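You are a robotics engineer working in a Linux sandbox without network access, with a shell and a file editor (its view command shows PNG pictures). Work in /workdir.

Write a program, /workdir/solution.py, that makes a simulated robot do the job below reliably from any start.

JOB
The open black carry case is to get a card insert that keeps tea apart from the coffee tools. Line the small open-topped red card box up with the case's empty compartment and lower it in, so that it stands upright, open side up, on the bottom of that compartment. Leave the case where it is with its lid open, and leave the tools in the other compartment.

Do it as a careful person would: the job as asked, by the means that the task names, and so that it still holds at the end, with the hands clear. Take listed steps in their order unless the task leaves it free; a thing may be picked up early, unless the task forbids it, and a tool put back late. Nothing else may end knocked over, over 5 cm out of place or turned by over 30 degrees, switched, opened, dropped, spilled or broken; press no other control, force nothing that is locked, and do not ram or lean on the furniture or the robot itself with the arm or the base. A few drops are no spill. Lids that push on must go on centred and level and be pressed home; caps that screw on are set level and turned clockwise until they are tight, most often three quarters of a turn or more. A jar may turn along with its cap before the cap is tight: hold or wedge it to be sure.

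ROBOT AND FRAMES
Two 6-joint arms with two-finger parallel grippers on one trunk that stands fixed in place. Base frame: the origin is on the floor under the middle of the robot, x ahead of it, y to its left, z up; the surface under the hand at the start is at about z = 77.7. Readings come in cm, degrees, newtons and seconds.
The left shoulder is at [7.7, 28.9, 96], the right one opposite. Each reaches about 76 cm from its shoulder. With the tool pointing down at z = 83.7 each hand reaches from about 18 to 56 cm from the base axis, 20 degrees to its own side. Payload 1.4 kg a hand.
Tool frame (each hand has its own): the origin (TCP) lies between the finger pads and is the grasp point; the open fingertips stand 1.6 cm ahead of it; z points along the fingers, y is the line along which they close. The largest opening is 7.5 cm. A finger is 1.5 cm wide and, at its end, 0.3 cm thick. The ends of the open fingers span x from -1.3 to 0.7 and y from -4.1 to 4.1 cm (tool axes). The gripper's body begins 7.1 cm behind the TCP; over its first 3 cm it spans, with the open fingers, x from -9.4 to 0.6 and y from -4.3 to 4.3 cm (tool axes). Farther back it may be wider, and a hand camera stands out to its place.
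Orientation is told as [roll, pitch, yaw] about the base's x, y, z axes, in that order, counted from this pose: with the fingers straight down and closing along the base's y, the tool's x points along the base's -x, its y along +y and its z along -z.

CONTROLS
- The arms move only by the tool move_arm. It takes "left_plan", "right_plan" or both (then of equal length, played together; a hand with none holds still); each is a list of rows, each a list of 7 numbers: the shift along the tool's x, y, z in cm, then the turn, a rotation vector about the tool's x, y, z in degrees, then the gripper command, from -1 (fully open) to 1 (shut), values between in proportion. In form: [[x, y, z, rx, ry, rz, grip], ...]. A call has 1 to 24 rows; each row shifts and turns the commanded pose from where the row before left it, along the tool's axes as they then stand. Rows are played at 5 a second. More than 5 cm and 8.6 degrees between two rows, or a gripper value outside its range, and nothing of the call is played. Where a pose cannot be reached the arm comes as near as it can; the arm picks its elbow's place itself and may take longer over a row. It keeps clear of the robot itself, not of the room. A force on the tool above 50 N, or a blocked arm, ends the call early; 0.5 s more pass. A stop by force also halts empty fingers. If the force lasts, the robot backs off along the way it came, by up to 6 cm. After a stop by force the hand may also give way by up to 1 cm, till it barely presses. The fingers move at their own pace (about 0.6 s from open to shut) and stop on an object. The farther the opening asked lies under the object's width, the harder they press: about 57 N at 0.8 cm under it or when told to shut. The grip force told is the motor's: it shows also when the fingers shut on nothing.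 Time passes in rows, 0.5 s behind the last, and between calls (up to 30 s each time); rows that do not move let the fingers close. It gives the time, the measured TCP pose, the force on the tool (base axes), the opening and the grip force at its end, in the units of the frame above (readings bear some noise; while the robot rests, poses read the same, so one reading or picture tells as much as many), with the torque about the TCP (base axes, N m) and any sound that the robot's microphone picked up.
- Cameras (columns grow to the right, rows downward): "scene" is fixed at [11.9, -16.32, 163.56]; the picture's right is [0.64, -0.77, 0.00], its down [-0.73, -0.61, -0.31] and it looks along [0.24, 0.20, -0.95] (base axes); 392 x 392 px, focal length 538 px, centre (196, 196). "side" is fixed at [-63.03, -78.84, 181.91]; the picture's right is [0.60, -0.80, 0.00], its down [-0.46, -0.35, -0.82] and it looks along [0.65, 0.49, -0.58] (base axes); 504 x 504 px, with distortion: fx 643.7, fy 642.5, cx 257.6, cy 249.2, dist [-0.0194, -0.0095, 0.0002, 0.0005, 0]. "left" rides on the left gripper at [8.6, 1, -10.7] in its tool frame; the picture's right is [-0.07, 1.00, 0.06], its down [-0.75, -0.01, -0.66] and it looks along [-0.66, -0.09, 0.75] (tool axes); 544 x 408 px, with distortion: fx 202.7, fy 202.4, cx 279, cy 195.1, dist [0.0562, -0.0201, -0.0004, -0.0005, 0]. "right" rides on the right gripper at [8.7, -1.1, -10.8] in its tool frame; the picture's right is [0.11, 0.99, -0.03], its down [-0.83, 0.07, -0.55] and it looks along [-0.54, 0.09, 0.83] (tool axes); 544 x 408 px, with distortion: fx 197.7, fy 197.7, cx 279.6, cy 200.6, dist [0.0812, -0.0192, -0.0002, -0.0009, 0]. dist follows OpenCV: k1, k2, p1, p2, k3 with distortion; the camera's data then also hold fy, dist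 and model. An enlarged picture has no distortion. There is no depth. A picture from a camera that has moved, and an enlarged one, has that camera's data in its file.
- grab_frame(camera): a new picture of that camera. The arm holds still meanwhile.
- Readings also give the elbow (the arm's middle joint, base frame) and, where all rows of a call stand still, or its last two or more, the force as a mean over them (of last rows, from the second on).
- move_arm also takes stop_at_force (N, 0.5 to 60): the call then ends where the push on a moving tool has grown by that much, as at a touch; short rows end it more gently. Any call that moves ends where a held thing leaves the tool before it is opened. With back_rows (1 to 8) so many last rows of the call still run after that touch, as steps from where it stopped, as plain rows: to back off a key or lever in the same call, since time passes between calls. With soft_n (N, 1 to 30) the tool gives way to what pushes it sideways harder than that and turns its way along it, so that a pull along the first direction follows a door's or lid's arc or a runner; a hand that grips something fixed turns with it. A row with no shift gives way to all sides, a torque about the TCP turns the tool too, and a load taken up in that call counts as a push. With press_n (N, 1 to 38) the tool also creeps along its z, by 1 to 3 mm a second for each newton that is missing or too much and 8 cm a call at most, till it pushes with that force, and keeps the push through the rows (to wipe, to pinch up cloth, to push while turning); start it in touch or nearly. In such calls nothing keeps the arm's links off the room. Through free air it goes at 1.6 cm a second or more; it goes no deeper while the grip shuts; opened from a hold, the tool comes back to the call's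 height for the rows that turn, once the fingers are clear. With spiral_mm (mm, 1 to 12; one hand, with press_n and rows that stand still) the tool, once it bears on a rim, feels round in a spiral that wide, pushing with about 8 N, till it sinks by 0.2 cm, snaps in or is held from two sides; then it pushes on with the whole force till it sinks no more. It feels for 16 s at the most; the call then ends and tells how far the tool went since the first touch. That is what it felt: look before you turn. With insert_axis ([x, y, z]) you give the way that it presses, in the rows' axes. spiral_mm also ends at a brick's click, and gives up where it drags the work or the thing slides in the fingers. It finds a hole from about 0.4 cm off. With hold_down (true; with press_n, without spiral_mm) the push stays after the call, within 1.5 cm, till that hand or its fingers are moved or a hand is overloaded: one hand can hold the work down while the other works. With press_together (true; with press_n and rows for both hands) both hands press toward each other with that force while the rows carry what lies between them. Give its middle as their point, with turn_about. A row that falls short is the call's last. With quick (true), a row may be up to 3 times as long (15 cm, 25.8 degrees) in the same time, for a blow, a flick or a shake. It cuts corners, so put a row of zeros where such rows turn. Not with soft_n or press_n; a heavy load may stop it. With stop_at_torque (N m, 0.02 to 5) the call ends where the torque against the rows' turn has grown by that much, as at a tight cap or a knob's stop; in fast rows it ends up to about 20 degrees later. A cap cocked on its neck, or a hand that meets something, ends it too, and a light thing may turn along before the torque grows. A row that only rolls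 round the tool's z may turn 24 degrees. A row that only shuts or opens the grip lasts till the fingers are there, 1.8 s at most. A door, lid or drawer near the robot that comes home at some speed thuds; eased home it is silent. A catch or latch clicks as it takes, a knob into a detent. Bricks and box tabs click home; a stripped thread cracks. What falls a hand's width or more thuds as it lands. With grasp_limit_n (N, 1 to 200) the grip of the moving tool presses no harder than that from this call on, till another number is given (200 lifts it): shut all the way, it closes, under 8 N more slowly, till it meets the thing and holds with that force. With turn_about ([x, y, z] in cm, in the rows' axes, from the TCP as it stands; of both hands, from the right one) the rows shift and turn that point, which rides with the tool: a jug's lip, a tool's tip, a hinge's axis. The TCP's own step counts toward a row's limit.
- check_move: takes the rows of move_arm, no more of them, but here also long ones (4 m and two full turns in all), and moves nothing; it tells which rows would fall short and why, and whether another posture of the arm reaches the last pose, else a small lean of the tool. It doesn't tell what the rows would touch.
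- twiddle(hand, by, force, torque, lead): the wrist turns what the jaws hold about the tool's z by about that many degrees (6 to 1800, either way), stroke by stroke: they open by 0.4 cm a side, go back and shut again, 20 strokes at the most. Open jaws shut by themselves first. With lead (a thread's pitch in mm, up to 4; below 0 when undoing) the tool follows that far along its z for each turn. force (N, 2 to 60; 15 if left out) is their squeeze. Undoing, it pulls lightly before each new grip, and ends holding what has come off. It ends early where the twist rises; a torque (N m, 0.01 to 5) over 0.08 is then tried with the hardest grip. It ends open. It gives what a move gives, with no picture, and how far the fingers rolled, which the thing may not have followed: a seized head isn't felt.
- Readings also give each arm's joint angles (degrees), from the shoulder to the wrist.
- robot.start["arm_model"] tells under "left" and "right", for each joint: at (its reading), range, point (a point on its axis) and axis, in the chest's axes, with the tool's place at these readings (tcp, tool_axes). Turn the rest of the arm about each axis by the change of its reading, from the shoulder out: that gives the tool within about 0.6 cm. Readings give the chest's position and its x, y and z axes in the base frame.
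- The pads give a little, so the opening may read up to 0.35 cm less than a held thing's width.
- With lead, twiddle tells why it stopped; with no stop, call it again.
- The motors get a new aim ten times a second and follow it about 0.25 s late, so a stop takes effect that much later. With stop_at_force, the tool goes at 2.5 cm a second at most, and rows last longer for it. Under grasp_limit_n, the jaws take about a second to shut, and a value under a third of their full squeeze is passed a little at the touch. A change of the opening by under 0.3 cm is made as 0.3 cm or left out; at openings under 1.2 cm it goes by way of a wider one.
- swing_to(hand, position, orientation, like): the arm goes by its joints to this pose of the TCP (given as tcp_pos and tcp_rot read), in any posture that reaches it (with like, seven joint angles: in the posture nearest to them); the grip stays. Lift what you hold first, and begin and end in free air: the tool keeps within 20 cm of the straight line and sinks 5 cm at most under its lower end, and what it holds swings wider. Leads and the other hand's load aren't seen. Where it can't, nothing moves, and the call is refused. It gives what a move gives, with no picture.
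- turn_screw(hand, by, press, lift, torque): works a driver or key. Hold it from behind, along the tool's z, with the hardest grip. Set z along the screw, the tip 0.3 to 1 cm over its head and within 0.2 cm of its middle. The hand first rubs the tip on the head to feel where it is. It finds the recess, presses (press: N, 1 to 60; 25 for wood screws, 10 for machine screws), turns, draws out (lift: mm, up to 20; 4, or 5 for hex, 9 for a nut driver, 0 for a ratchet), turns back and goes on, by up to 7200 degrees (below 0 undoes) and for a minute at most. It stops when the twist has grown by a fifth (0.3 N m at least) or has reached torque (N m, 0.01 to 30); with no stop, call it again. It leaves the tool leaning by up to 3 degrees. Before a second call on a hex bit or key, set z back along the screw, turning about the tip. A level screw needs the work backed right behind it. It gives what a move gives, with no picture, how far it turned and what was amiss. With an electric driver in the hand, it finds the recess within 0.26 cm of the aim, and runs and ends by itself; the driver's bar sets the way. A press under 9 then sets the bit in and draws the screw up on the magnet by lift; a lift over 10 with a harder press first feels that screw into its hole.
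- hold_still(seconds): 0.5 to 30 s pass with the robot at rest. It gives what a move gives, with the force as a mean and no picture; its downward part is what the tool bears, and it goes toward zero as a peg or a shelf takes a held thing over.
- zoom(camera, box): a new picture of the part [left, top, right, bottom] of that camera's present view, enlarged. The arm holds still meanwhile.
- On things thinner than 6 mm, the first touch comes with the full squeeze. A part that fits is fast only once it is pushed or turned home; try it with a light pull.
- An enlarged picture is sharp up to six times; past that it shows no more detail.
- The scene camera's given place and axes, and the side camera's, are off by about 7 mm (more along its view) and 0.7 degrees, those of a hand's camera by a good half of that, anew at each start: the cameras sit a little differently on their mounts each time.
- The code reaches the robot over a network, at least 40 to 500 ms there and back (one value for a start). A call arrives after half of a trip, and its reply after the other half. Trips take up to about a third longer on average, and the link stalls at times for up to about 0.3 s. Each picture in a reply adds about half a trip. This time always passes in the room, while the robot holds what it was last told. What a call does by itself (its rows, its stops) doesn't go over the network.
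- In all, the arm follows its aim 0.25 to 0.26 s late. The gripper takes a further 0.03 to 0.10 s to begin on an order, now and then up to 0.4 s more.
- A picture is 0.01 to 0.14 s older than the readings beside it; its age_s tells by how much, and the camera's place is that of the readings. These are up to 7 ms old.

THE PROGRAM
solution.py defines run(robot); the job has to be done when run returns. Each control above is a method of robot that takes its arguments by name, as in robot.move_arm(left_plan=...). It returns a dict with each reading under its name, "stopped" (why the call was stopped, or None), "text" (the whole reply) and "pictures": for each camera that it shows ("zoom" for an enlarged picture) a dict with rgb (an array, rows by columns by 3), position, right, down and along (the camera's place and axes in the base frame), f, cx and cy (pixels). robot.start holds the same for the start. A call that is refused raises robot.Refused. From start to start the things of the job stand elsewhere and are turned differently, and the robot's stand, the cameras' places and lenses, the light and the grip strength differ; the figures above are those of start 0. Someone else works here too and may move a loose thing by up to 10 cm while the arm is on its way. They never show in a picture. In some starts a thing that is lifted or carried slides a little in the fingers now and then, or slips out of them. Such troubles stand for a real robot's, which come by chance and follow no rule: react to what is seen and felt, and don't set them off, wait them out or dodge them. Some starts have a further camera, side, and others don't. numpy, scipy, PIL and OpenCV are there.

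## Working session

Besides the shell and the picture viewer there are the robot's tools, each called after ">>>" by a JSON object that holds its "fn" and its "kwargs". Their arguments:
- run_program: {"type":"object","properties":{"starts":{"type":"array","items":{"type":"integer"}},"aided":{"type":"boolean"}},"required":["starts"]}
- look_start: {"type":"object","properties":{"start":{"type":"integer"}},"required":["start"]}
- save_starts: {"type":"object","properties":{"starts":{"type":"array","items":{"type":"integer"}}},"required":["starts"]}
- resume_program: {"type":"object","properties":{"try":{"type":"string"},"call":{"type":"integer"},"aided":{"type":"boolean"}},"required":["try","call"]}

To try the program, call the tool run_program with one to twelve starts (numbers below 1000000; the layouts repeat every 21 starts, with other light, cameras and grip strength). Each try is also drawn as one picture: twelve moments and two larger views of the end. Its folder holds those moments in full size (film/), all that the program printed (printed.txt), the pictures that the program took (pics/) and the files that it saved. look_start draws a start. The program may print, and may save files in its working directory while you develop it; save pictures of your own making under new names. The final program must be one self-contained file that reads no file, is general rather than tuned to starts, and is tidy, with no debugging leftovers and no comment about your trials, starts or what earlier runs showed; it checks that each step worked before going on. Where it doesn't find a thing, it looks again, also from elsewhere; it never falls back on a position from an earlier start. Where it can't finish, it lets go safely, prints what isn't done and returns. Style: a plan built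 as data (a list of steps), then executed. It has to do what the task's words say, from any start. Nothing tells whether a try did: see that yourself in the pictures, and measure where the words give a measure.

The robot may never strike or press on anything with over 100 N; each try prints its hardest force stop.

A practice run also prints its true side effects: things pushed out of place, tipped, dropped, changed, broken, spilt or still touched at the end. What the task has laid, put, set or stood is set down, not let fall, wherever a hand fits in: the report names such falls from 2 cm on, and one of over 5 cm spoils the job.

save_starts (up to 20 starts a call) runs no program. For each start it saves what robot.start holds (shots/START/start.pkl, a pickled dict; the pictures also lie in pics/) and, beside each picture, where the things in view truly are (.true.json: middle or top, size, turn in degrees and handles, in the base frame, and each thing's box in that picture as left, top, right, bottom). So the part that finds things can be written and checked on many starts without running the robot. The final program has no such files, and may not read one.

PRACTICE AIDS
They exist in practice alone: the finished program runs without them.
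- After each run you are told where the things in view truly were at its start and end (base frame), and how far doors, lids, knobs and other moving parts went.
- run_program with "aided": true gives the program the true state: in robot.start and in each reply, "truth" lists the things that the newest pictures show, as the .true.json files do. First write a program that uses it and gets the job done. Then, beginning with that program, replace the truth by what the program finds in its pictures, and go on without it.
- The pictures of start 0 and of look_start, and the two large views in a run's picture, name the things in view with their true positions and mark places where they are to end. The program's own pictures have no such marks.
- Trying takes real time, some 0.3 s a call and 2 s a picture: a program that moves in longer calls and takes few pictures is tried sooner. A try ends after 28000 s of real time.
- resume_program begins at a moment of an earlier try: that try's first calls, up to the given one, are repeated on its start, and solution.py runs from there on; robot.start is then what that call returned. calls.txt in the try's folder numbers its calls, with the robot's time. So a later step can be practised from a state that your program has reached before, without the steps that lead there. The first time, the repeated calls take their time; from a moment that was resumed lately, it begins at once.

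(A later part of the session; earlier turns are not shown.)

>>> {"fn": "run_program", "kwargs": {"starts": [42,43,45,47,48,49,51,52,53,54,55,58], "aided": true}}

```text
start 42: the program ran to its end; ended at 64 s after 54 calls; force stops 0; side effects: none; picture: runs/009_start42/film.png
truly, at the start (base frame, cm): tea box middle [39.4, -21.5, 81.7], turned 52.0 degrees; carry case right compartment top [40.8, 5.2, 78.5], turned -169.0 degrees; case lid middle [52.0, -9.5, 92.9], turned to 105.0 degrees (shut 0.0, open 105.0); carry case middle [48.7, 6.8, 80.3], turned -169.0 degrees; dosing funnel middle [57.5, 4.9, 80.2], turned -166.0 degrees; coffee scoop middle [55.4, 12.4, 79.6], turned -161.0 degrees; press lever middle [60.5, -42.5, 103.1], turned to -0.0 degrees (shut 0.0, open 110.0); filter basket middle [64.1, -34.1, 89.7], turned 107.0 degrees; press piston middle [64.8, -36.4, 95.3], slid to -0.0 (shut -0.1, open 8.9); brew cylinder middle [64.5, -36.7, 94.0], turned -124.0 degrees; zip slider middle [58.1, 20.8, 82.3], slid to 23.93 (shut 0.0, open 23.9); cut glass bowl middle [63.8, -36.3, 81.8], turned -97.0 degrees; lever espresso press middle [62.1, -40.4, 91.8], turned -125.0 degrees; rubber cup pad middle [64.4, -37.1, 78.6], turned -125.0 degrees; glass carafe middle [37.2, -63.8, 86.5], turned -62.0 degrees
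truly, at the end (base frame, cm): tea box middle [41.0, 4.9, 82.5], turned 102.0 degrees; carry case right compartment top [40.8, 5.2, 78.5], turned -169.0 degrees; case lid middle [52.0, -9.5, 92.9], turned to 105.0 degrees (shut 0.0, open 105.0); press lever middle [60.5, -42.5, 103.1], turned to -0.0 degrees (shut 0.0, open 110.0); press piston middle [64.8, -36.4, 95.3], slid to -0.0 (shut -0.1, open 8.9); brew cylinder middle [64.5, -36.7, 94.0], turned -124.0 degrees; zip slider middle [58.1, 20.8, 82.3], slid to 23.93 (shut 0.0, open 23.9); filter basket middle [64.1, -34.1, 89.7], turned 107.0 degrees; carry case middle [48.7, 6.8, 80.3], turned -169.0 degrees
truly, parts that move: case lid turns from 0 (shut) to 105 (open) degrees: 105 at the start, 105 to 105 on the way, 105 at the end; press lever turns from 0 (shut) to 110 (open) degrees: -0 at the start, -0 to -0 on the way, -0 at the end; press piston slides from -1 (shut) to 89 (open) mm: -0 at the start, -0 to -0 on the way, -0 at the end; zip slider slides from 0 (shut) to 239 (open) mm: 239.3 at the start, 239.3 to 239.3 on the way, 239.3 at the end; mill crank turns from 0 (shut) to 360 (open) degrees: -0 at the start, -0 to -0 on the way, -0 at the end; dial turns from 0 (shut) to 355 (open) degrees: 0 at the start, 0 to 0 on the way, 0 at the end
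Done: the box stands upright in the empty compartment.

start 43: the program ran to its end; ended at 100 s after 60 calls; force stops 0; side effects: none; picture: runs/009_start43/film.png
truly, at the start (base frame, cm): tea box middle [41.4, -10.3, 74.9], turned -77.0 degrees; carry case right compartment top [52.9, 19.2, 71.9], turned -162.0 degrees; carry case middle [60.0, 21.4, 73.6], turned -162.0 degrees; case lid middle [64.7, 6.6, 85.3], turned to 105.0 degrees (shut 0.0, open 105.0); lid middle [63.0, -13.7, 90.5], turned -169.0 degrees; long life milk carton middle [63.0, -13.7, 80.9], turned -169.0 degrees; steel milk jug middle [52.0, -34.8, 76.8], turned -77.0 degrees; dosing funnel middle [68.4, 20.5, 73.4], turned -160.0 degrees; coffee scoop middle [65.6, 27.2, 72.9], turned -155.0 degrees; zip slider middle [67.3, 35.3, 75.5], slid to 22.31 (shut 0.0, open 22.3); dial middle [66.3, 40.0, 75.7], turned to 0.0 degrees (shut 0.0, open 355.0); kitchen timer middle [66.3, 40.0, 72.8], turned -135.0 degrees; press lever middle [69.7, -32.8, 94.8], turned to -0.0 degrees (shut 0.0, open 110.0)
truly, at the end (base frame, cm): tea box middle [52.6, 19.3, 75.7], turned -73.0 degrees; carry case right compartment top [52.9, 19.2, 71.9], turned -162.0 degrees; steel milk jug middle [52.0, -34.8, 76.8], turned -77.0 degrees; lid middle [63.0, -13.7, 90.5], turned -169.0 degrees
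truly, parts that move: case lid turns from 0 (shut) to 105 (open) degrees: 105 at the start, 105 to 105 on the way, 105 at the end; zip slider slides from 0 (shut) to 223 (open) mm: 223.1 at the start, 223.1 to 223.1 on the way, 223.1 at the end; dial turns from 0 (shut) to 355 (open) degrees: 0 at the start, 0 to 0 on the way, 0 at the end; press lever turns from 0 (shut) to 110 (open) degrees: -0 at the start, -0 to -0 on the way, -0 at the end; press piston slides from -1 (shut) to 83 (open) mm: -0 at the start, -0 to -0 on the way, -0 at the end
Done: the box stands upright in the empty compartment.

start 45: the program ran to its end; ended at 73 s after 59 calls; force stops 0; side effects: none; picture: runs/009_start45/film.png
truly, at the start (base frame, cm): tea box middle [48.9, -4.9, 75.0], turned -80.0 degrees; carry case right compartment top [60.9, 27.6, 72.1], turned 18.0 degrees; dosing funnel middle [45.6, 26.0, 73.6], turned 21.0 degrees; coffee scoop middle [48.4, 19.4, 73.0], turned 26.0 degrees; zip slider middle [46.9, 11.4, 75.6], slid to 22.03 (shut 0.0, open 22.0); case lid middle [49.0, 39.8, 85.3], turned to 105.0 degrees (shut 0.0, open 105.0); carry case middle [53.9, 25.2, 73.7], turned 18.0 degrees; long spoon middle [47.7, -58.0, 71.9], turned -85.0 degrees; glass carafe middle [63.7, -47.8, 79.4], turned -68.0 degrees; tamping mat middle [53.2, -66.6, 71.4], turned -98.0 degrees; dial middle [67.6, 42.4, 75.8], turned to 0.0 degrees (shut 0.0, open 355.0); coffee tamper middle [54.8, -68.7, 73.6], turned -87.0 degrees
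truly, at the end (base frame, cm): tea box middle [60.7, 27.5, 75.8], turned -71.0 degrees; carry case right compartment top [60.9, 27.6, 72.1], turned 18.0 degrees; case lid middle [49.0, 39.8, 85.3], turned to 105.0 degrees (shut 0.0, open 105.0); dosing funnel middle [45.6, 26.0, 73.6], turned 21.0 degrees; coffee scoop middle [48.4, 19.4, 73.0], turned 26.0 degrees; zip slider middle [46.9, 11.4, 75.6], slid to 22.03 (shut 0.0, open 22.0)
truly, parts that move: zip slider slides from 0 (shut) to 220 (open) mm: 220.3 at the start, 220.3 to 220.3 on the way, 220.3 at the end; case lid turns from 0 (shut) to 105 (open) degrees: 105 at the start, 105 to 105 on the way, 105 at the end; dial turns from 0 (shut) to 355 (open) degrees: 0 at the start, 0 to 0 on the way, 0 at the end; press piston slides from -1 (shut) to 82 (open) mm: -0 at the start, -0 to -0 on the way, -0 at the end; press lever turns from 0 (shut) to 110 (open) degrees: -0 at the start, -0 to -0 on the way, -0 at the end
Done: the box stands upright in the empty compartment.

start 47: the program ran to its end; ended at 84 s after 64 calls; force stops 0; side effects: none; picture: runs/009_start47/film.png
truly, at the start (base frame, cm): tea box middle [55.1, -3.7, 74.4], turned -165.0 degrees; carry case right compartment top [60.4, 21.5, 71.4], turned 13.0 degrees; lid middle [52.0, -27.3, 89.7], turned -44.0 degrees; glass carafe middle [56.4, -49.8, 78.8], turned -70.0 degrees; zip slider middle [45.1, 6.7, 74.9], slid to 21.91 (shut 0.0, open 21.9); long life milk carton middle [52.0, -27.3, 80.3], turned -44.0 degrees; dosing funnel middle [45.2, 21.3, 73.1], turned 16.0 degrees; coffee scoop middle [47.3, 14.5, 72.5], turned 21.0 degrees; case lid middle [49.8, 34.7, 84.6], turned to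 105.0 degrees (shut 0.0, open 105.0); long spoon middle [50.6, -61.4, 71.3], turned -46.0 degrees; carry case middle [53.3, 19.8, 73.1], turned 13.0 degrees; tamping mat middle [50.8, -69.3, 70.8], turned -97.0 degrees; coffee tamper middle [52.3, -70.4, 73.1], turned -86.0 degrees; coffee leveller middle [49.8, -75.1, 72.7], turned -86.0 degrees; press lever middle [71.4, -31.1, 93.9], turned to -0.0 degrees (shut 0.0, open 110.0); cream pot lid middle [67.7, -57.6, 74.3], turned -122.0 degrees
truly, at the end (base frame, cm): tea box middle [60.7, 21.1, 75.1], turned -77.0 degrees; carry case right compartment top [60.4, 21.5, 71.4], turned 13.0 degrees; lid middle [52.0, -27.3, 89.7], turned -44.0 degrees; case lid middle [49.8, 34.7, 84.6], turned to 105.0 degrees (shut 0.0, open 105.0); long life milk carton middle [52.0, -27.3, 80.3], turned -44.0 degrees; dosing funnel middle [45.2, 21.3, 73.1], turned 16.0 degrees
truly, parts that move: zip slider slides from 0 (shut) to 219 (open) mm: 219.1 at the start, 219.1 to 219.1 on the way, 219.1 at the end; case lid turns from 0 (shut) to 105 (open) degrees: 105 at the start, 105 to 105 on the way, 105 at the end; press lever turns from 0 (shut) to 110 (open) degrees: -0 at the start, -0 to -0 on the way, -0 at the end; press piston slides from -1 (shut) to 81 (open) mm: -0 at the start, -0 to -0 on the way, -0 at the end; mill crank turns from 0 (shut) to 360 (open) degrees: -0 at the start, -0 to -0 on the way, -0 at the end; dial turns from 0 (shut) to 355 (open) degrees: 0 at the start, 0 to 0 on the way, 0 at the end
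Done: the box stands upright in the empty compartment.

start 48: the program ran to its end; ended at 75 s after 60 calls; force stops 0; side effects: none; picture: runs/009_start48/film.png
truly, at the start (base frame, cm): tea box middle [42.1, -4.6, 73.6], turned -40.0 degrees; carry case right compartment top [54.5, 14.0, 70.7], turned -99.0 degrees; glass carafe middle [52.7, -46.0, 77.9], turned -123.0 degrees; tamping mat middle [47.3, -65.1, 70.1], turned -98.0 degrees; coffee tamper middle [48.9, -66.9, 72.4], turned -88.0 degrees; coffee leveller middle [46.2, -70.7, 71.9], turned -88.0 degrees; long spoon middle [51.4, -59.9, 70.5], turned -37.0 degrees; cream pot lid middle [64.3, -53.9, 73.5], turned -123.0 degrees; zip slider middle [46.8, 33.5, 74.2], slid to 21.59 (shut 0.0, open 21.6); cream pot middle [64.3, -53.9, 71.8], turned -123.0 degrees; used tissue middle [42.7, -79.8, 70.8], its own corners [[49.0, -80.0, 70.3], [42.4, -75.3, 70.8], [36.5, -79.4, 70.0], [42.9, -84.0, 71.2]], 70% lying open; kettle lid middle [60.3, -75.2, 84.4], turned -140.0 degrees; steel milk jug middle [53.6, -23.0, 74.9], turned -74.0 degrees; lid middle [44.8, 46.8, 79.2], turned -98.0 degrees; carry case middle [55.6, 21.2, 72.4], turned -99.0 degrees; coffee scoop middle [53.1, 28.6, 71.7], turned -92.0 degrees
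truly, at the end (base frame, cm): tea box middle [54.6, 14.1, 74.4], turned -9.0 degrees; carry case right compartment top [54.5, 14.0, 70.7], turned -99.0 degrees; lid middle [44.8, 46.8, 79.2], turned -98.0 degrees; zip slider middle [46.8, 33.5, 74.2], slid to 21.59 (shut 0.0, open 21.6); orange marmalade jar middle [44.8, 46.8, 74.8], turned -98.0 degrees
truly, parts that move: zip slider slides from 0 (shut) to 216 (open) mm: 215.9 at the start, 215.9 to 215.9 on the way, 215.9 at the end; case lid turns from 0 (shut) to 105 (open) degrees: 105 at the start, 105 to 105 on the way, 105 at the end; press piston slides from -1 (shut) to 80 (open) mm: -0 at the start, -0 to -0 on the way, -0 at the end; press lever turns from 0 (shut) to 110 (open) degrees: -0 at the start, -0 to -0 on the way, -0 at the end; mill crank turns from 0 (shut) to 360 (open) degrees: -0 at the start, -0 to -0 on the way, -0 at the end; dial turns from 0 (shut) to 355 (open) degrees: 0 at the start, 0 to 0 on the way, 0 at the end
Done: the box stands upright in the empty compartment.

start 49: the program ran to its end; ended at 117 s after 82 calls; force stops 0; side effects: none; picture: runs/009_start49/film.png
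truly, at the start (base frame, cm): tea box middle [45.0, -12.6, 74.4], turned 73.0 degrees; carry case right compartment top [51.8, 15.5, 71.5], turned -52.0 degrees; zip slider middle [32.0, 23.3, 75.0], slid to 21.9 (shut 0.0, open 21.9); coffee scoop middle [40.0, 24.5, 72.6], turned -45.0 degrees; carry case middle [47.3, 21.3, 73.1], turned -52.0 degrees; dosing funnel middle [45.3, 29.3, 73.1], turned -50.0 degrees; case lid middle [59.4, 30.6, 84.6], turned to 105.0 degrees (shut 0.0, open 105.0); press lever middle [65.8, -23.6, 94.0], turned to -0.0 degrees (shut 0.0, open 110.0); glass carafe middle [48.2, -40.2, 78.8], turned -111.0 degrees; press piston middle [68.6, -17.3, 86.9], slid to -0.0 (shut -0.1, open 8.1); brew cylinder middle [68.4, -17.6, 85.6], turned -114.0 degrees; filter basket middle [67.6, -15.4, 81.7], turned 118.0 degrees; lever espresso press middle [66.9, -21.4, 83.7], turned -114.0 degrees; cut glass bowl middle [67.7, -17.4, 74.3], turned -86.0 degrees
truly, at the end (base frame, cm): tea box middle [52.5, 15.4, 75.2], turned 38.0 degrees; carry case right compartment top [51.8, 15.5, 71.5], turned -52.0 degrees; zip slider middle [32.0, 23.3, 75.0], slid to 21.9 (shut 0.0, open 21.9); coffee scoop middle [40.0, 24.5, 72.6], turned -45.0 degrees; glass carafe middle [48.2, -40.2, 78.8], turned -111.0 degrees; case lid middle [59.4, 30.6, 84.6], turned to 105.0 degrees (shut 0.0, open 105.0); press lever middle [65.8, -23.6, 94.0], turned to -0.0 degrees (shut 0.0, open 110.0); dosing funnel middle [45.3, 29.3, 73.1], turned -50.0 degrees
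truly, parts that move: zip slider slides from 0 (shut) to 219 (open) mm: 219 at the start, 219 to 219 on the way, 219 at the end; case lid turns from 0 (shut) to 105 (open) degrees: 105 at the start, 105 to 105 on the way, 105 at the end; press lever turns from 0 (shut) to 110 (open) degrees: -0 at the start, -0 to -0 on the way, -0 at the end; press piston slides from -1 (shut) to 81 (open) mm: -0 at the start, -0 to -0 on the way, -0 at the end; mill crank turns from 0 (shut) to 360 (open) degrees: -0 at the start, -0 to -0 on the way, -0 at the end
Could not pinch a wall of the box: the box is not where it was.
Done: the box stands upright in the empty compartment.

start 51: the program ran to its end; ended at 80 s after 62 calls; force stops 0; side effects: none; picture: runs/009_start51/film.png
truly, at the start (base frame, cm): tea box middle [42.6, -12.7, 71.9], turned -97.0 degrees; carry case right compartment top [50.4, 2.7, 69.0], turned -101.0 degrees; zip slider middle [43.4, 22.2, 72.4], slid to 21.39 (shut 0.0, open 21.4); coffee scoop middle [49.4, 17.1, 70.0], turned -93.0 degrees; carry case middle [51.8, 9.8, 70.6], turned -101.0 degrees; dosing funnel middle [56.3, 16.4, 70.6], turned -98.0 degrees; case lid middle [66.4, 7.0, 81.8], turned to 105.0 degrees (shut 0.0, open 105.0); steel milk jug middle [48.9, 41.8, 73.3], turned 82.0 degrees; press lever middle [61.5, -41.0, 91.0], turned to -0.0 degrees (shut 0.0, open 110.0); press piston middle [65.3, -35.5, 84.1], slid to -0.0 (shut -0.1, open 7.9); brew cylinder middle [65.1, -35.8, 82.9], turned -125.0 degrees; filter basket middle [64.7, -33.5, 79.0], turned 107.0 degrees; dial middle [69.2, 29.2, 72.7], turned to 0.0 degrees (shut 0.0, open 355.0); lever espresso press middle [62.9, -39.1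, 80.9], turned -125.0 degrees; kitchen timer middle [69.2, 29.2, 69.9], turned -140.0 degrees; cut glass bowl middle [64.5, -35.4, 71.8], turned -97.0 degrees
truly, at the end (base frame, cm): tea box middle [50.8, 3.1, 72.6], turned -10.0 degrees; carry case right compartment top [50.4, 2.7, 69.0], turned -101.0 degrees; press lever middle [61.5, -41.0, 91.0], turned to -0.0 degrees (shut 0.0, open 110.0); zip slider middle [43.4, 22.2, 72.4], slid to 21.39 (shut 0.0, open 21.4)
truly, parts that move: zip slider slides from 0 (shut) to 214 (open) mm: 213.9 at the start, 213.9 to 213.9 on the way, 213.9 at the end; case lid turns from 0 (shut) to 105 (open) degrees: 105 at the start, 105 to 105 on the way, 105 at the end; press lever turns from 0 (shut) to 110 (open) degrees: -0 at the start, -0 to -0 on the way, -0 at the end; press piston slides from -1 (shut) to 79 (open) mm: -0 at the start, -0 to -0 on the way, -0 at the end; dial turns from 0 (shut) to 355 (open) degrees: 0 at the start, 0 to 0 on the way, 0 at the end; mill crank turns from 0 (shut) to 360 (open) degrees: -0 at the start, -0 to -0 on the way, -0 at the end
Done: the box stands upright in the empty compartment.

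start 52: the program ran to its end; ended at 66 s after 54 calls; force stops 0; side effects: none; picture: runs/009_start52/film.png
truly, at the start (base frame, cm): tea box middle [44.8, -19.9, 80.9], turned 147.0 degrees; carry case right compartment top [53.3, 2.7, 77.7], turned -82.0 degrees; zip slider middle [38.7, 20.7, 81.5], slid to 23.86 (shut 0.0, open 23.9); cast iron weight middle [42.8, -43.7, 84.1], turned 116.0 degrees; coffee scoop middle [46.9, 17.5, 78.9], turned -74.0 degrees; glass carafe middle [50.4, -58.3, 85.7], turned -48.0 degrees; carry case middle [52.1, 10.6, 79.5], turned -82.0 degrees; dosing funnel middle [54.5, 19.3, 79.6], turned -79.0 degrees; golden syrup bottle flip lid middle [41.3, 43.1, 93.7], turned to -0.0 degrees (shut 0.0, open 150.0); tamping mat middle [42.3, -77.7, 77.1], turned -102.0 degrees; golden syrup bottle middle [41.3, 43.0, 85.1], turned 147.0 degrees; long spoon middle [42.7, -71.6, 77.6], turned -52.0 degrees; coffee tamper middle [44.0, -79.9, 79.3], turned -92.0 degrees; case lid middle [68.6, 13.0, 92.0], turned to 105.0 degrees (shut 0.0, open 105.0); coffee leveller middle [40.7, -84.0, 79.3], turned -92.0 degrees
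truly, at the end (base frame, cm): tea box middle [53.1, 3.0, 81.7], turned -171.0 degrees; carry case right compartment top [53.3, 2.7, 77.7], turned -82.0 degrees; golden syrup bottle flip lid middle [41.3, 43.1, 93.7], turned to -0.0 degrees (shut 0.0, open 150.0); zip slider middle [38.7, 20.7, 81.5], slid to 23.86 (shut 0.0, open 23.9); golden syrup bottle middle [41.3, 43.0, 85.1], turned 147.0 degrees; cast iron weight middle [42.8, -43.7, 84.1], turned 116.0 degrees; coffee scoop middle [46.9, 17.5, 78.9], turned -74.0 degrees; dosing funnel middle [54.5, 19.3, 79.6], turned -79.0 degrees; press lever middle [68.4, -38.3, 102.2], turned to -0.0 degrees (shut 0.0, open 110.0)
truly, parts that move: zip slider slides from 0 (shut) to 239 (open) mm: 238.6 at the start, 238.6 to 238.6 on the way, 238.6 at the end; golden syrup bottle flip lid turns from 0 (shut) to 150 (open) degrees: -0 at the start, -0 to -0 on the way, -0 at the end; case lid turns from 0 (shut) to 105 (open) degrees: 105 at the start, 105 to 105 on the way, 105 at the end; press lever turns from 0 (shut) to 110 (open) degrees: -0 at the start, -0 to -0 on the way, -0 at the end; press piston slides from -1 (shut) to 88 (open) mm: -0 at the start, -0 to -0 on the way, -0 at the end; mill crank turns from 0 (shut) to 360 (open) degrees: -0 at the start, -0 to -0 on the way, -0 at the end; dial turns from 0 (shut) to 355 (open) degrees: 0 at the start, 0 to 0 on the way, 0 at the end
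Done: the box stands upright in the empty compartment.

start 53: the program ran to its end; ended at 74 s after 72 calls; force stops 0; side effects: none; picture: runs/009_start53/film.png
truly, at the start (base frame, cm): tea box middle [49.0, -11.8, 75.8], turned -89.0 degrees; carry case right compartment top [54.2, 9.4, 72.8], turned -75.0 degrees; golden syrup bottle flip lid middle [47.0, -36.4, 88.1], turned to -0.0 degrees (shut 0.0, open 150.0); zip slider middle [38.5, 24.7, 76.4], slid to 22.54 (shut 0.0, open 22.5); coffee scoop middle [46.6, 22.6, 73.9], turned -67.0 degrees; golden syrup bottle middle [47.0, -36.4, 79.8], turned -153.0 degrees; carry case middle [52.2, 16.7, 74.5], turned -75.0 degrees; dosing funnel middle [53.5, 25.1, 74.4], turned -72.0 degrees; case lid middle [67.4, 20.8, 86.3], turned to 105.0 degrees (shut 0.0, open 105.0); glass carafe middle [54.4, -46.2, 80.3], turned -143.0 degrees; press lever middle [73.0, -27.7, 95.9], turned to -0.0 degrees (shut 0.0, open 110.0); press piston middle [76.3, -21.5, 88.6], slid to -0.0 (shut -0.1, open 8.4); brew cylinder middle [76.1, -21.8, 87.4], turned -117.0 degrees; filter basket middle [75.4, -19.4, 83.3], turned 114.0 degrees; cut glass bowl middle [75.4, -21.5, 75.8], turned -90.0 degrees; lever espresso press middle [74.3, -25.5, 85.3], turned -118.0 degrees
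truly, at the end (base frame, cm): tea box middle [54.8, 9.2, 76.6], turned -165.0 degrees; carry case right compartment top [54.2, 9.4, 72.8], turned -75.0 degrees; golden syrup bottle flip lid middle [47.0, -36.4, 88.1], turned to -0.0 degrees (shut 0.0, open 150.0); zip slider middle [38.5, 24.7, 76.4], slid to 22.54 (shut 0.0, open 22.5); golden syrup bottle middle [47.0, -36.4, 79.8], turned -153.0 degrees; coffee scoop middle [46.6, 22.6, 73.9], turned -67.0 degrees
truly, parts that move: golden syrup bottle flip lid turns from 0 (shut) to 150 (open) degrees: -0 at the start, -0 to -0 on the way, -0 at the end; zip slider slides from 0 (shut) to 225 (open) mm: 225.4 at the start, 225.4 to 225.4 on the way, 225.4 at the end; case lid turns from 0 (shut) to 105 (open) degrees: 105 at the start, 105 to 105 on the way, 105 at the end; press lever turns from 0 (shut) to 110 (open) degrees: -0 at the start, -0 to -0 on the way, -0 at the end; press piston slides from -1 (shut) to 84 (open) mm: -0 at the start, -0 to -0 on the way, -0 at the end; mill crank turns from 0 (shut) to 360 (open) degrees: -0 at the start, -0 to -0 on the way, -0 at the end
Done: the box stands upright in the empty compartment.

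start 54: the program ran to its end; ended at 83 s after 56 calls; force stops 0; side effects: none; picture: runs/009_start54/film.png
truly, at the start (base frame, cm): tea box middle [51.6, -14.4, 76.5], turned -115.0 degrees; carry case right compartment top [61.0, 7.2, 73.5], turned -5.0 degrees; dosing funnel middle [46.0, 12.0, 75.1], turned -3.0 degrees; case lid middle [54.9, 23.6, 86.9], turned to 105.0 degrees (shut 0.0, open 105.0); coffee scoop middle [46.0, 4.7, 74.6], turned 2.0 degrees; zip slider middle [41.2, -2.1, 77.0], slid to 22.51 (shut 0.0, open 22.5); carry case middle [53.4, 7.9, 75.2], turned -5.0 degrees; tumbler middle [52.9, -37.0, 77.3], turned 168.0 degrees; press lever middle [69.9, -36.5, 96.6], turned to -0.0 degrees (shut 0.0, open 110.0); press piston middle [73.7, -30.6, 89.3], slid to -0.0 (shut -0.1, open 8.3); brew cylinder middle [73.5, -30.9, 88.0], turned -123.0 degrees; filter basket middle [73.1, -28.5, 84.0], turned 108.0 degrees; glass carafe middle [50.2, -54.1, 81.0], turned -142.0 degrees; cut glass bowl middle [71.6, -33.3, 76.4], turned -101.0 degrees; lever espresso press middle [71.3, -34.4, 86.0], turned -124.0 degrees; rubber cup pad middle [72.1, -34.0, 73.5], turned -130.0 degrees
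truly, at the end (base frame, cm): tea box middle [60.9, 7.3, 77.2], turned -95.0 degrees; carry case right compartment top [61.0, 7.2, 73.5], turned -5.0 degrees; case lid middle [54.9, 23.6, 86.9], turned to 105.0 degrees (shut 0.0, open 105.0); dosing funnel middle [46.0, 12.0, 75.1], turned -3.0 degrees; tumbler middle [52.9, -37.0, 77.3], turned 168.0 degrees
truly, parts that move: case lid turns from 0 (shut) to 105 (open) degrees: 105 at the start, 105 to 105 on the way, 105 at the end; zip slider slides from 0 (shut) to 225 (open) mm: 225.1 at the start, 225.1 to 225.1 on the way, 225.1 at the end; press lever turns from 0 (shut) to 110 (open) degrees: -0 at the start, -0 to -0 on the way, -0 at the end; press piston slides from -1 (shut) to 83 (open) mm: -0 at the start, -0 to -0 on the way, -0 at the end; mill crank turns from 0 (shut) to 360 (open) degrees: -0 at the start, -0 to -0 on the way, -0 at the end
Done: the box stands upright in the empty compartment.

start 55: the program ran to its end; ended at 66 s after 58 calls; force stops 0; side effects: none; picture: runs/009_start55/film.png
truly, at the start (base frame, cm): tea box middle [42.5, -7.9, 73.4], turned -59.0 degrees; carry case right compartment top [44.0, 9.7, 70.5], turned -95.0 degrees; zip slider middle [34.8, 28.6, 74.0], slid to 21.58 (shut 0.0, open 21.6); coffee scoop middle [41.4, 24.1, 71.6], turned -87.0 degrees; carry case middle [44.6, 17.0, 72.2], turned -95.0 degrees; dosing funnel middle [48.4, 24.1, 72.0], turned -92.0 degrees; case lid middle [59.6, 15.7, 83.5], turned to 105.0 degrees (shut 0.0, open 105.0); lid middle [35.6, 50.0, 79.0], turned -93.0 degrees; orange marmalade jar middle [35.6, 50.0, 74.6], turned -93.0 degrees; press lever middle [69.5, -26.3, 92.7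], turned to -0.0 degrees (shut 0.0, open 110.0); press piston middle [71.5, -19.9, 85.7], slid to -0.0 (shut -0.1, open 8.0); brew cylinder middle [71.4, -20.2, 84.5], turned -108.0 degrees; filter basket middle [70.3, -18.1, 80.6], turned 124.0 degrees; glass carafe middle [50.8, -47.0, 77.7], turned -24.0 degrees; lever espresso press middle [70.3, -24.0, 82.5], turned -108.0 degrees; dial middle [60.4, 45.5, 74.2], turned to 0.0 degrees (shut 0.0, open 355.0)
truly, at the end (base frame, cm): tea box middle [43.9, 9.5, 74.2], turned -5.0 degrees; carry case right compartment top [44.0, 9.7, 70.5], turned -95.0 degrees; zip slider middle [34.8, 28.6, 74.0], slid to 21.58 (shut 0.0, open 21.6); lid middle [35.6, 50.0, 79.0], turned -93.0 degrees; coffee scoop middle [41.4, 24.1, 71.6], turned -87.0 degrees; orange marmalade jar middle [35.6, 50.0, 74.6], turned -93.0 degrees; case lid middle [59.6, 15.7, 83.5], turned to 105.0 degrees (shut 0.0, open 105.0); dosing funnel middle [48.4, 24.1, 72.0], turned -92.0 degrees; carry case middle [44.6, 17.0, 72.2], turned -95.0 degrees
truly, parts that move: zip slider slides from 0 (shut) to 216 (open) mm: 215.8 at the start, 215.8 to 215.8 on the way, 215.8 at the end; case lid turns from 0 (shut) to 105 (open) degrees: 105 at the start, 105 to 105 on the way, 105 at the end; press lever turns from 0 (shut) to 110 (open) degrees: -0 at the start, -0 to -0 on the way, -0 at the end; press piston slides from -1 (shut) to 80 (open) mm: -0 at the start, -0 to -0 on the way, -0 at the end; dial turns from 0 (shut) to 355 (open) degrees: 0 at the start, 0 to 0 on the way, 0 at the end; mill crank turns from 0 (shut) to 360 (open) degrees: -0 at the start, -0 to -0 on the way, -0 at the end
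Done: the box stands upright in the empty compartment.

start 58: the program ran to its end; ended at 66 s after 54 calls; force stops 0; side effects: none; picture: runs/009_start58/film.png
truly, at the start (base frame, cm): tea box middle [52.2, -9.3, 82.6], turned -176.0 degrees; carry case right compartment top [60.6, 13.3, 79.3], turned -103.0 degrees; zip slider middle [53.7, 35.7, 83.2], slid to 24.12 (shut 0.0, open 24.1); carry case middle [62.5, 21.2, 81.2], turned -103.0 degrees; coffee scoop middle [60.3, 29.6, 80.6], turned -96.0 degrees; dosing funnel middle [68.0, 28.4, 81.2], turned -101.0 degrees; golden syrup bottle flip lid middle [73.1, -11.0, 96.6], turned to -0.0 degrees (shut 0.0, open 150.0); golden syrup bottle middle [73.1, -11.0, 87.3], turned 101.0 degrees; case lid middle [78.9, 17.2, 93.8], turned to 105.0 degrees (shut 0.0, open 105.0)
truly, at the end (base frame, cm): tea box middle [60.9, 13.4, 83.4], turned 167.0 degrees; carry case right compartment top [60.6, 13.3, 79.3], turned -103.0 degrees; zip slider middle [53.7, 35.7, 83.2], slid to 24.12 (shut 0.0, open 24.1); glass carafe middle [55.3, -51.2, 87.4], turned -126.0 degrees
truly, parts that move: zip slider slides from 0 (shut) to 241 (open) mm: 241.2 at the start, 241.2 to 241.2 on the way, 241.2 at the end; golden syrup bottle flip lid turns from 0 (shut) to 150 (open) degrees: -0 at the start, -0 to -0 on the way, -0 at the end; case lid turns from 0 (shut) to 105 (open) degrees: 105 at the start, 105 to 105 on the way, 105 at the end; press piston slides from -1 (shut) to 89 (open) mm: -0 at the start, -0 to -0 on the way, -0 at the end; press lever turns from 0 (shut) to 110 (open) degrees: -0 at the start, -0 to -0 on the way, -0 at the end; dial turns from 0 (shut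) to 355 (open) degrees: 0 at the start, 0 to 0 on the way, 0 at the end
Done: the box stands upright in the empty compartment.
```

```bash
cd /workdir; python dev/summ.py 009; sed -n 8,20p runs/009_start49/log.txt | cut -c1-190; cut -c1-30 runs/009_start43/log.txt | grep -v obs | tr '\n' ';'
```

```text
42(L0) s135/23 r0.4 S17 gap2.0 rot[-1 2 -1][1 0 0] arr[-0 -0.9 0.6] low[-0.1 -0.1 0.2] t2 f0.8 end[7.9 0.4 4.8] 1 0 minb11  
43(L1) s96/33 l0.6 S22 gap2.8 rot[0 -0 -1][-0 -1 -0] arr[0.1 -0.4 -0.9] low[-0.1 0.2 0.2] t1 f0.8 end[7.7 -0.3 4.6] -1 0 minb19  
45(L3) s170/43 l1.3 S26 gap2.7 rot[-1 0 0][-1 0 -0] arr[-0.3 -0.4 -0.1] low[0.3 0 -0.1] t1 f0.8 end[7.2 0.1 4.5] 1 0 minb21  
47(L5) s140/21 l2.4 S36 gap2.7 rot[-0 -1 1][-0 -6 1] arr[1 0.8 0.1] low[0.2 0.1 0.3] t0 f0.7 end[7.5 -0.4 4.4] 0 0 minb7  
48(L6) s158/28 l0.0 S9 gap2.7 rot[1 -2 -0][2 -3 -0] arr[-0.8 0 0.1] low[-0.3 -0.1 0.1] t1 f0.7 end[7.2 0.1 4.4] 0 0 minb24  
49(L7) s144/36/143/27 l3.9 S41 gap2.9 rot[-2 0 -1][-2 -1 -1] arr[-0.1 -0.7 -0.5] low[-0.2 -0 0.1] t1 f0.8 end[7.8 0.5 4.5] 0 0 minb0 1 
51(L9) s121/44 r1.0 S26 gap2.4 rot[0 1 -1][-1 1 0] arr[-0.5 -0.2 0.1] low[-0 0 0.1] t2 f0.7 end[6.8 0.3 4.3] 1 0 minb9  
52(L10) s156/18 r3.7 L36 gap2.8 rot[3 0 4][7 1 5] arr[-0.3 0 0.6] low[-0 -0 0] t2 f1.2 end[7.7 -0.1 4.8] 1 0 minb11  
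53(L11) s127/49 l4.0 S36 gap2.8 rot[1 1 -0][1 1 1] arr[0 -0.2 -0.6] low[-0.1 -0 0.1] t4 f0.8 end[7.9 0.6 4.6] 0 0 minb18  
54(L12) s114/42 l4.7 S41 gap2.6 rot[-1 1 1][0 1 0] arr[-0.1 -0.1 -0.3] low[-0 -0.1 0.3] t1 f0.8 end[7.5 0.1 4.5] 0 0 minb12  
55(L13) s144/34 l0.1 S8 gap2.8 rot[1 -1 0][1 -0 -0] arr[-0.6 -0.2 -0.1] low[-0.2 -0 0.1] t0 f0.7 end[7.5 -0 4.4] 0 0 minb9  
58(L16) s139/28 l8.3 L51 gap2.7 rot[2 -0 3][3 2 5] arr[-0.6 0.2 -0.2] low[-0 0.1 0.3] t2 f0.8 end[8 0.2 4.9] 0 0 minb8  
find_empty_com #5 t 5 true [ 25.3  -22.68   3.7 ] yaw 35 tilt 0 foot 0.0 | err [-0.1  -0.03 -0.11] 0.4 tilt 0
     grasp left 1.7 [-6.16  0.    6.49] lean 31 to [7.2  0.   0.76]
     gap 4.4
     obs c 97/0 b 29/0
reach_over_box #11 t 20 true [ 25.3  -22.68   3.7 ] yaw 35 tilt 0 foot 0.0 | err [-0.14 -0.05 -0.18] 0.2 tilt 0 | l w 3.99 F [1.9, -0.3, 1.6] grip [ 6.31  0.02 12.87] j [-0.2  0.3  0.3 -0.5 
     obs c 72/0 b 0/72
pinch_wall     #16 t 25 true [ 29.39 -18.9    3.7 ] yaw 34 tilt 0 foot 0.0 | err [-4.24 -3.83 -0.18] 1.2 tilt 0 | l w 3.99 F [0.5, -0.1, 1.4] grip [6.16 0.03 6.47] j [-0.2  0.3  0.3 -0.5 -0.
>> Could not pinch a wall of the box: the box is not where it was.
     gap 3.1
raise_hands    #19 t 37 true [ 29.39 -18.9    3.7 ] yaw 34 tilt 0 foot 0.0 | err [-4.24 -3.83 -0.18] 1.2 tilt 0
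     search case 143 [ 48.29  20.99 307.26  70.68   0.94 103.68   1.     0.     0.     0.     0.     0.     0.  ]
     search box 27 [ 48.28  20.94 307.19  70.6    0.95 103.55   1.    50.84 -13.75  -0.08  -0.05   0.08  71.77]
survey         #22 t 37 true [ 29.39 -18.9    3.7 ] yaw 34 tilt 0 foot 0.0 | err [-0.21 -0.03 -0.09] 0.6 tilt 0
raise_hands    #2 t 6 ;     search case 96 [ 60.08  2;     search box 33 [ 60.21  21;survey         #5 t 6 true [27;     shine left -1 0.138;     shine right -1 0.036;find_empty_com #5 t 6 true [27;     grasp left 0.6 [-6.27 -0.;     gap 4.3;reach_over_box #15 t 28 true [;pinch_wall     #22 t 41 true [;lift_box       #27 t 45 true [;     gap 2.8;carry_box      #29 t 56 true [;line_up_box    #39 t 65 true [;lower_box      #50 t 79 true [;let_go         #55 t 87 true [;     gap 3.3;withdraw       #57 t 97 true [;check_box      #60 t 97 true [;>> Done: the box stands uprigh;
```

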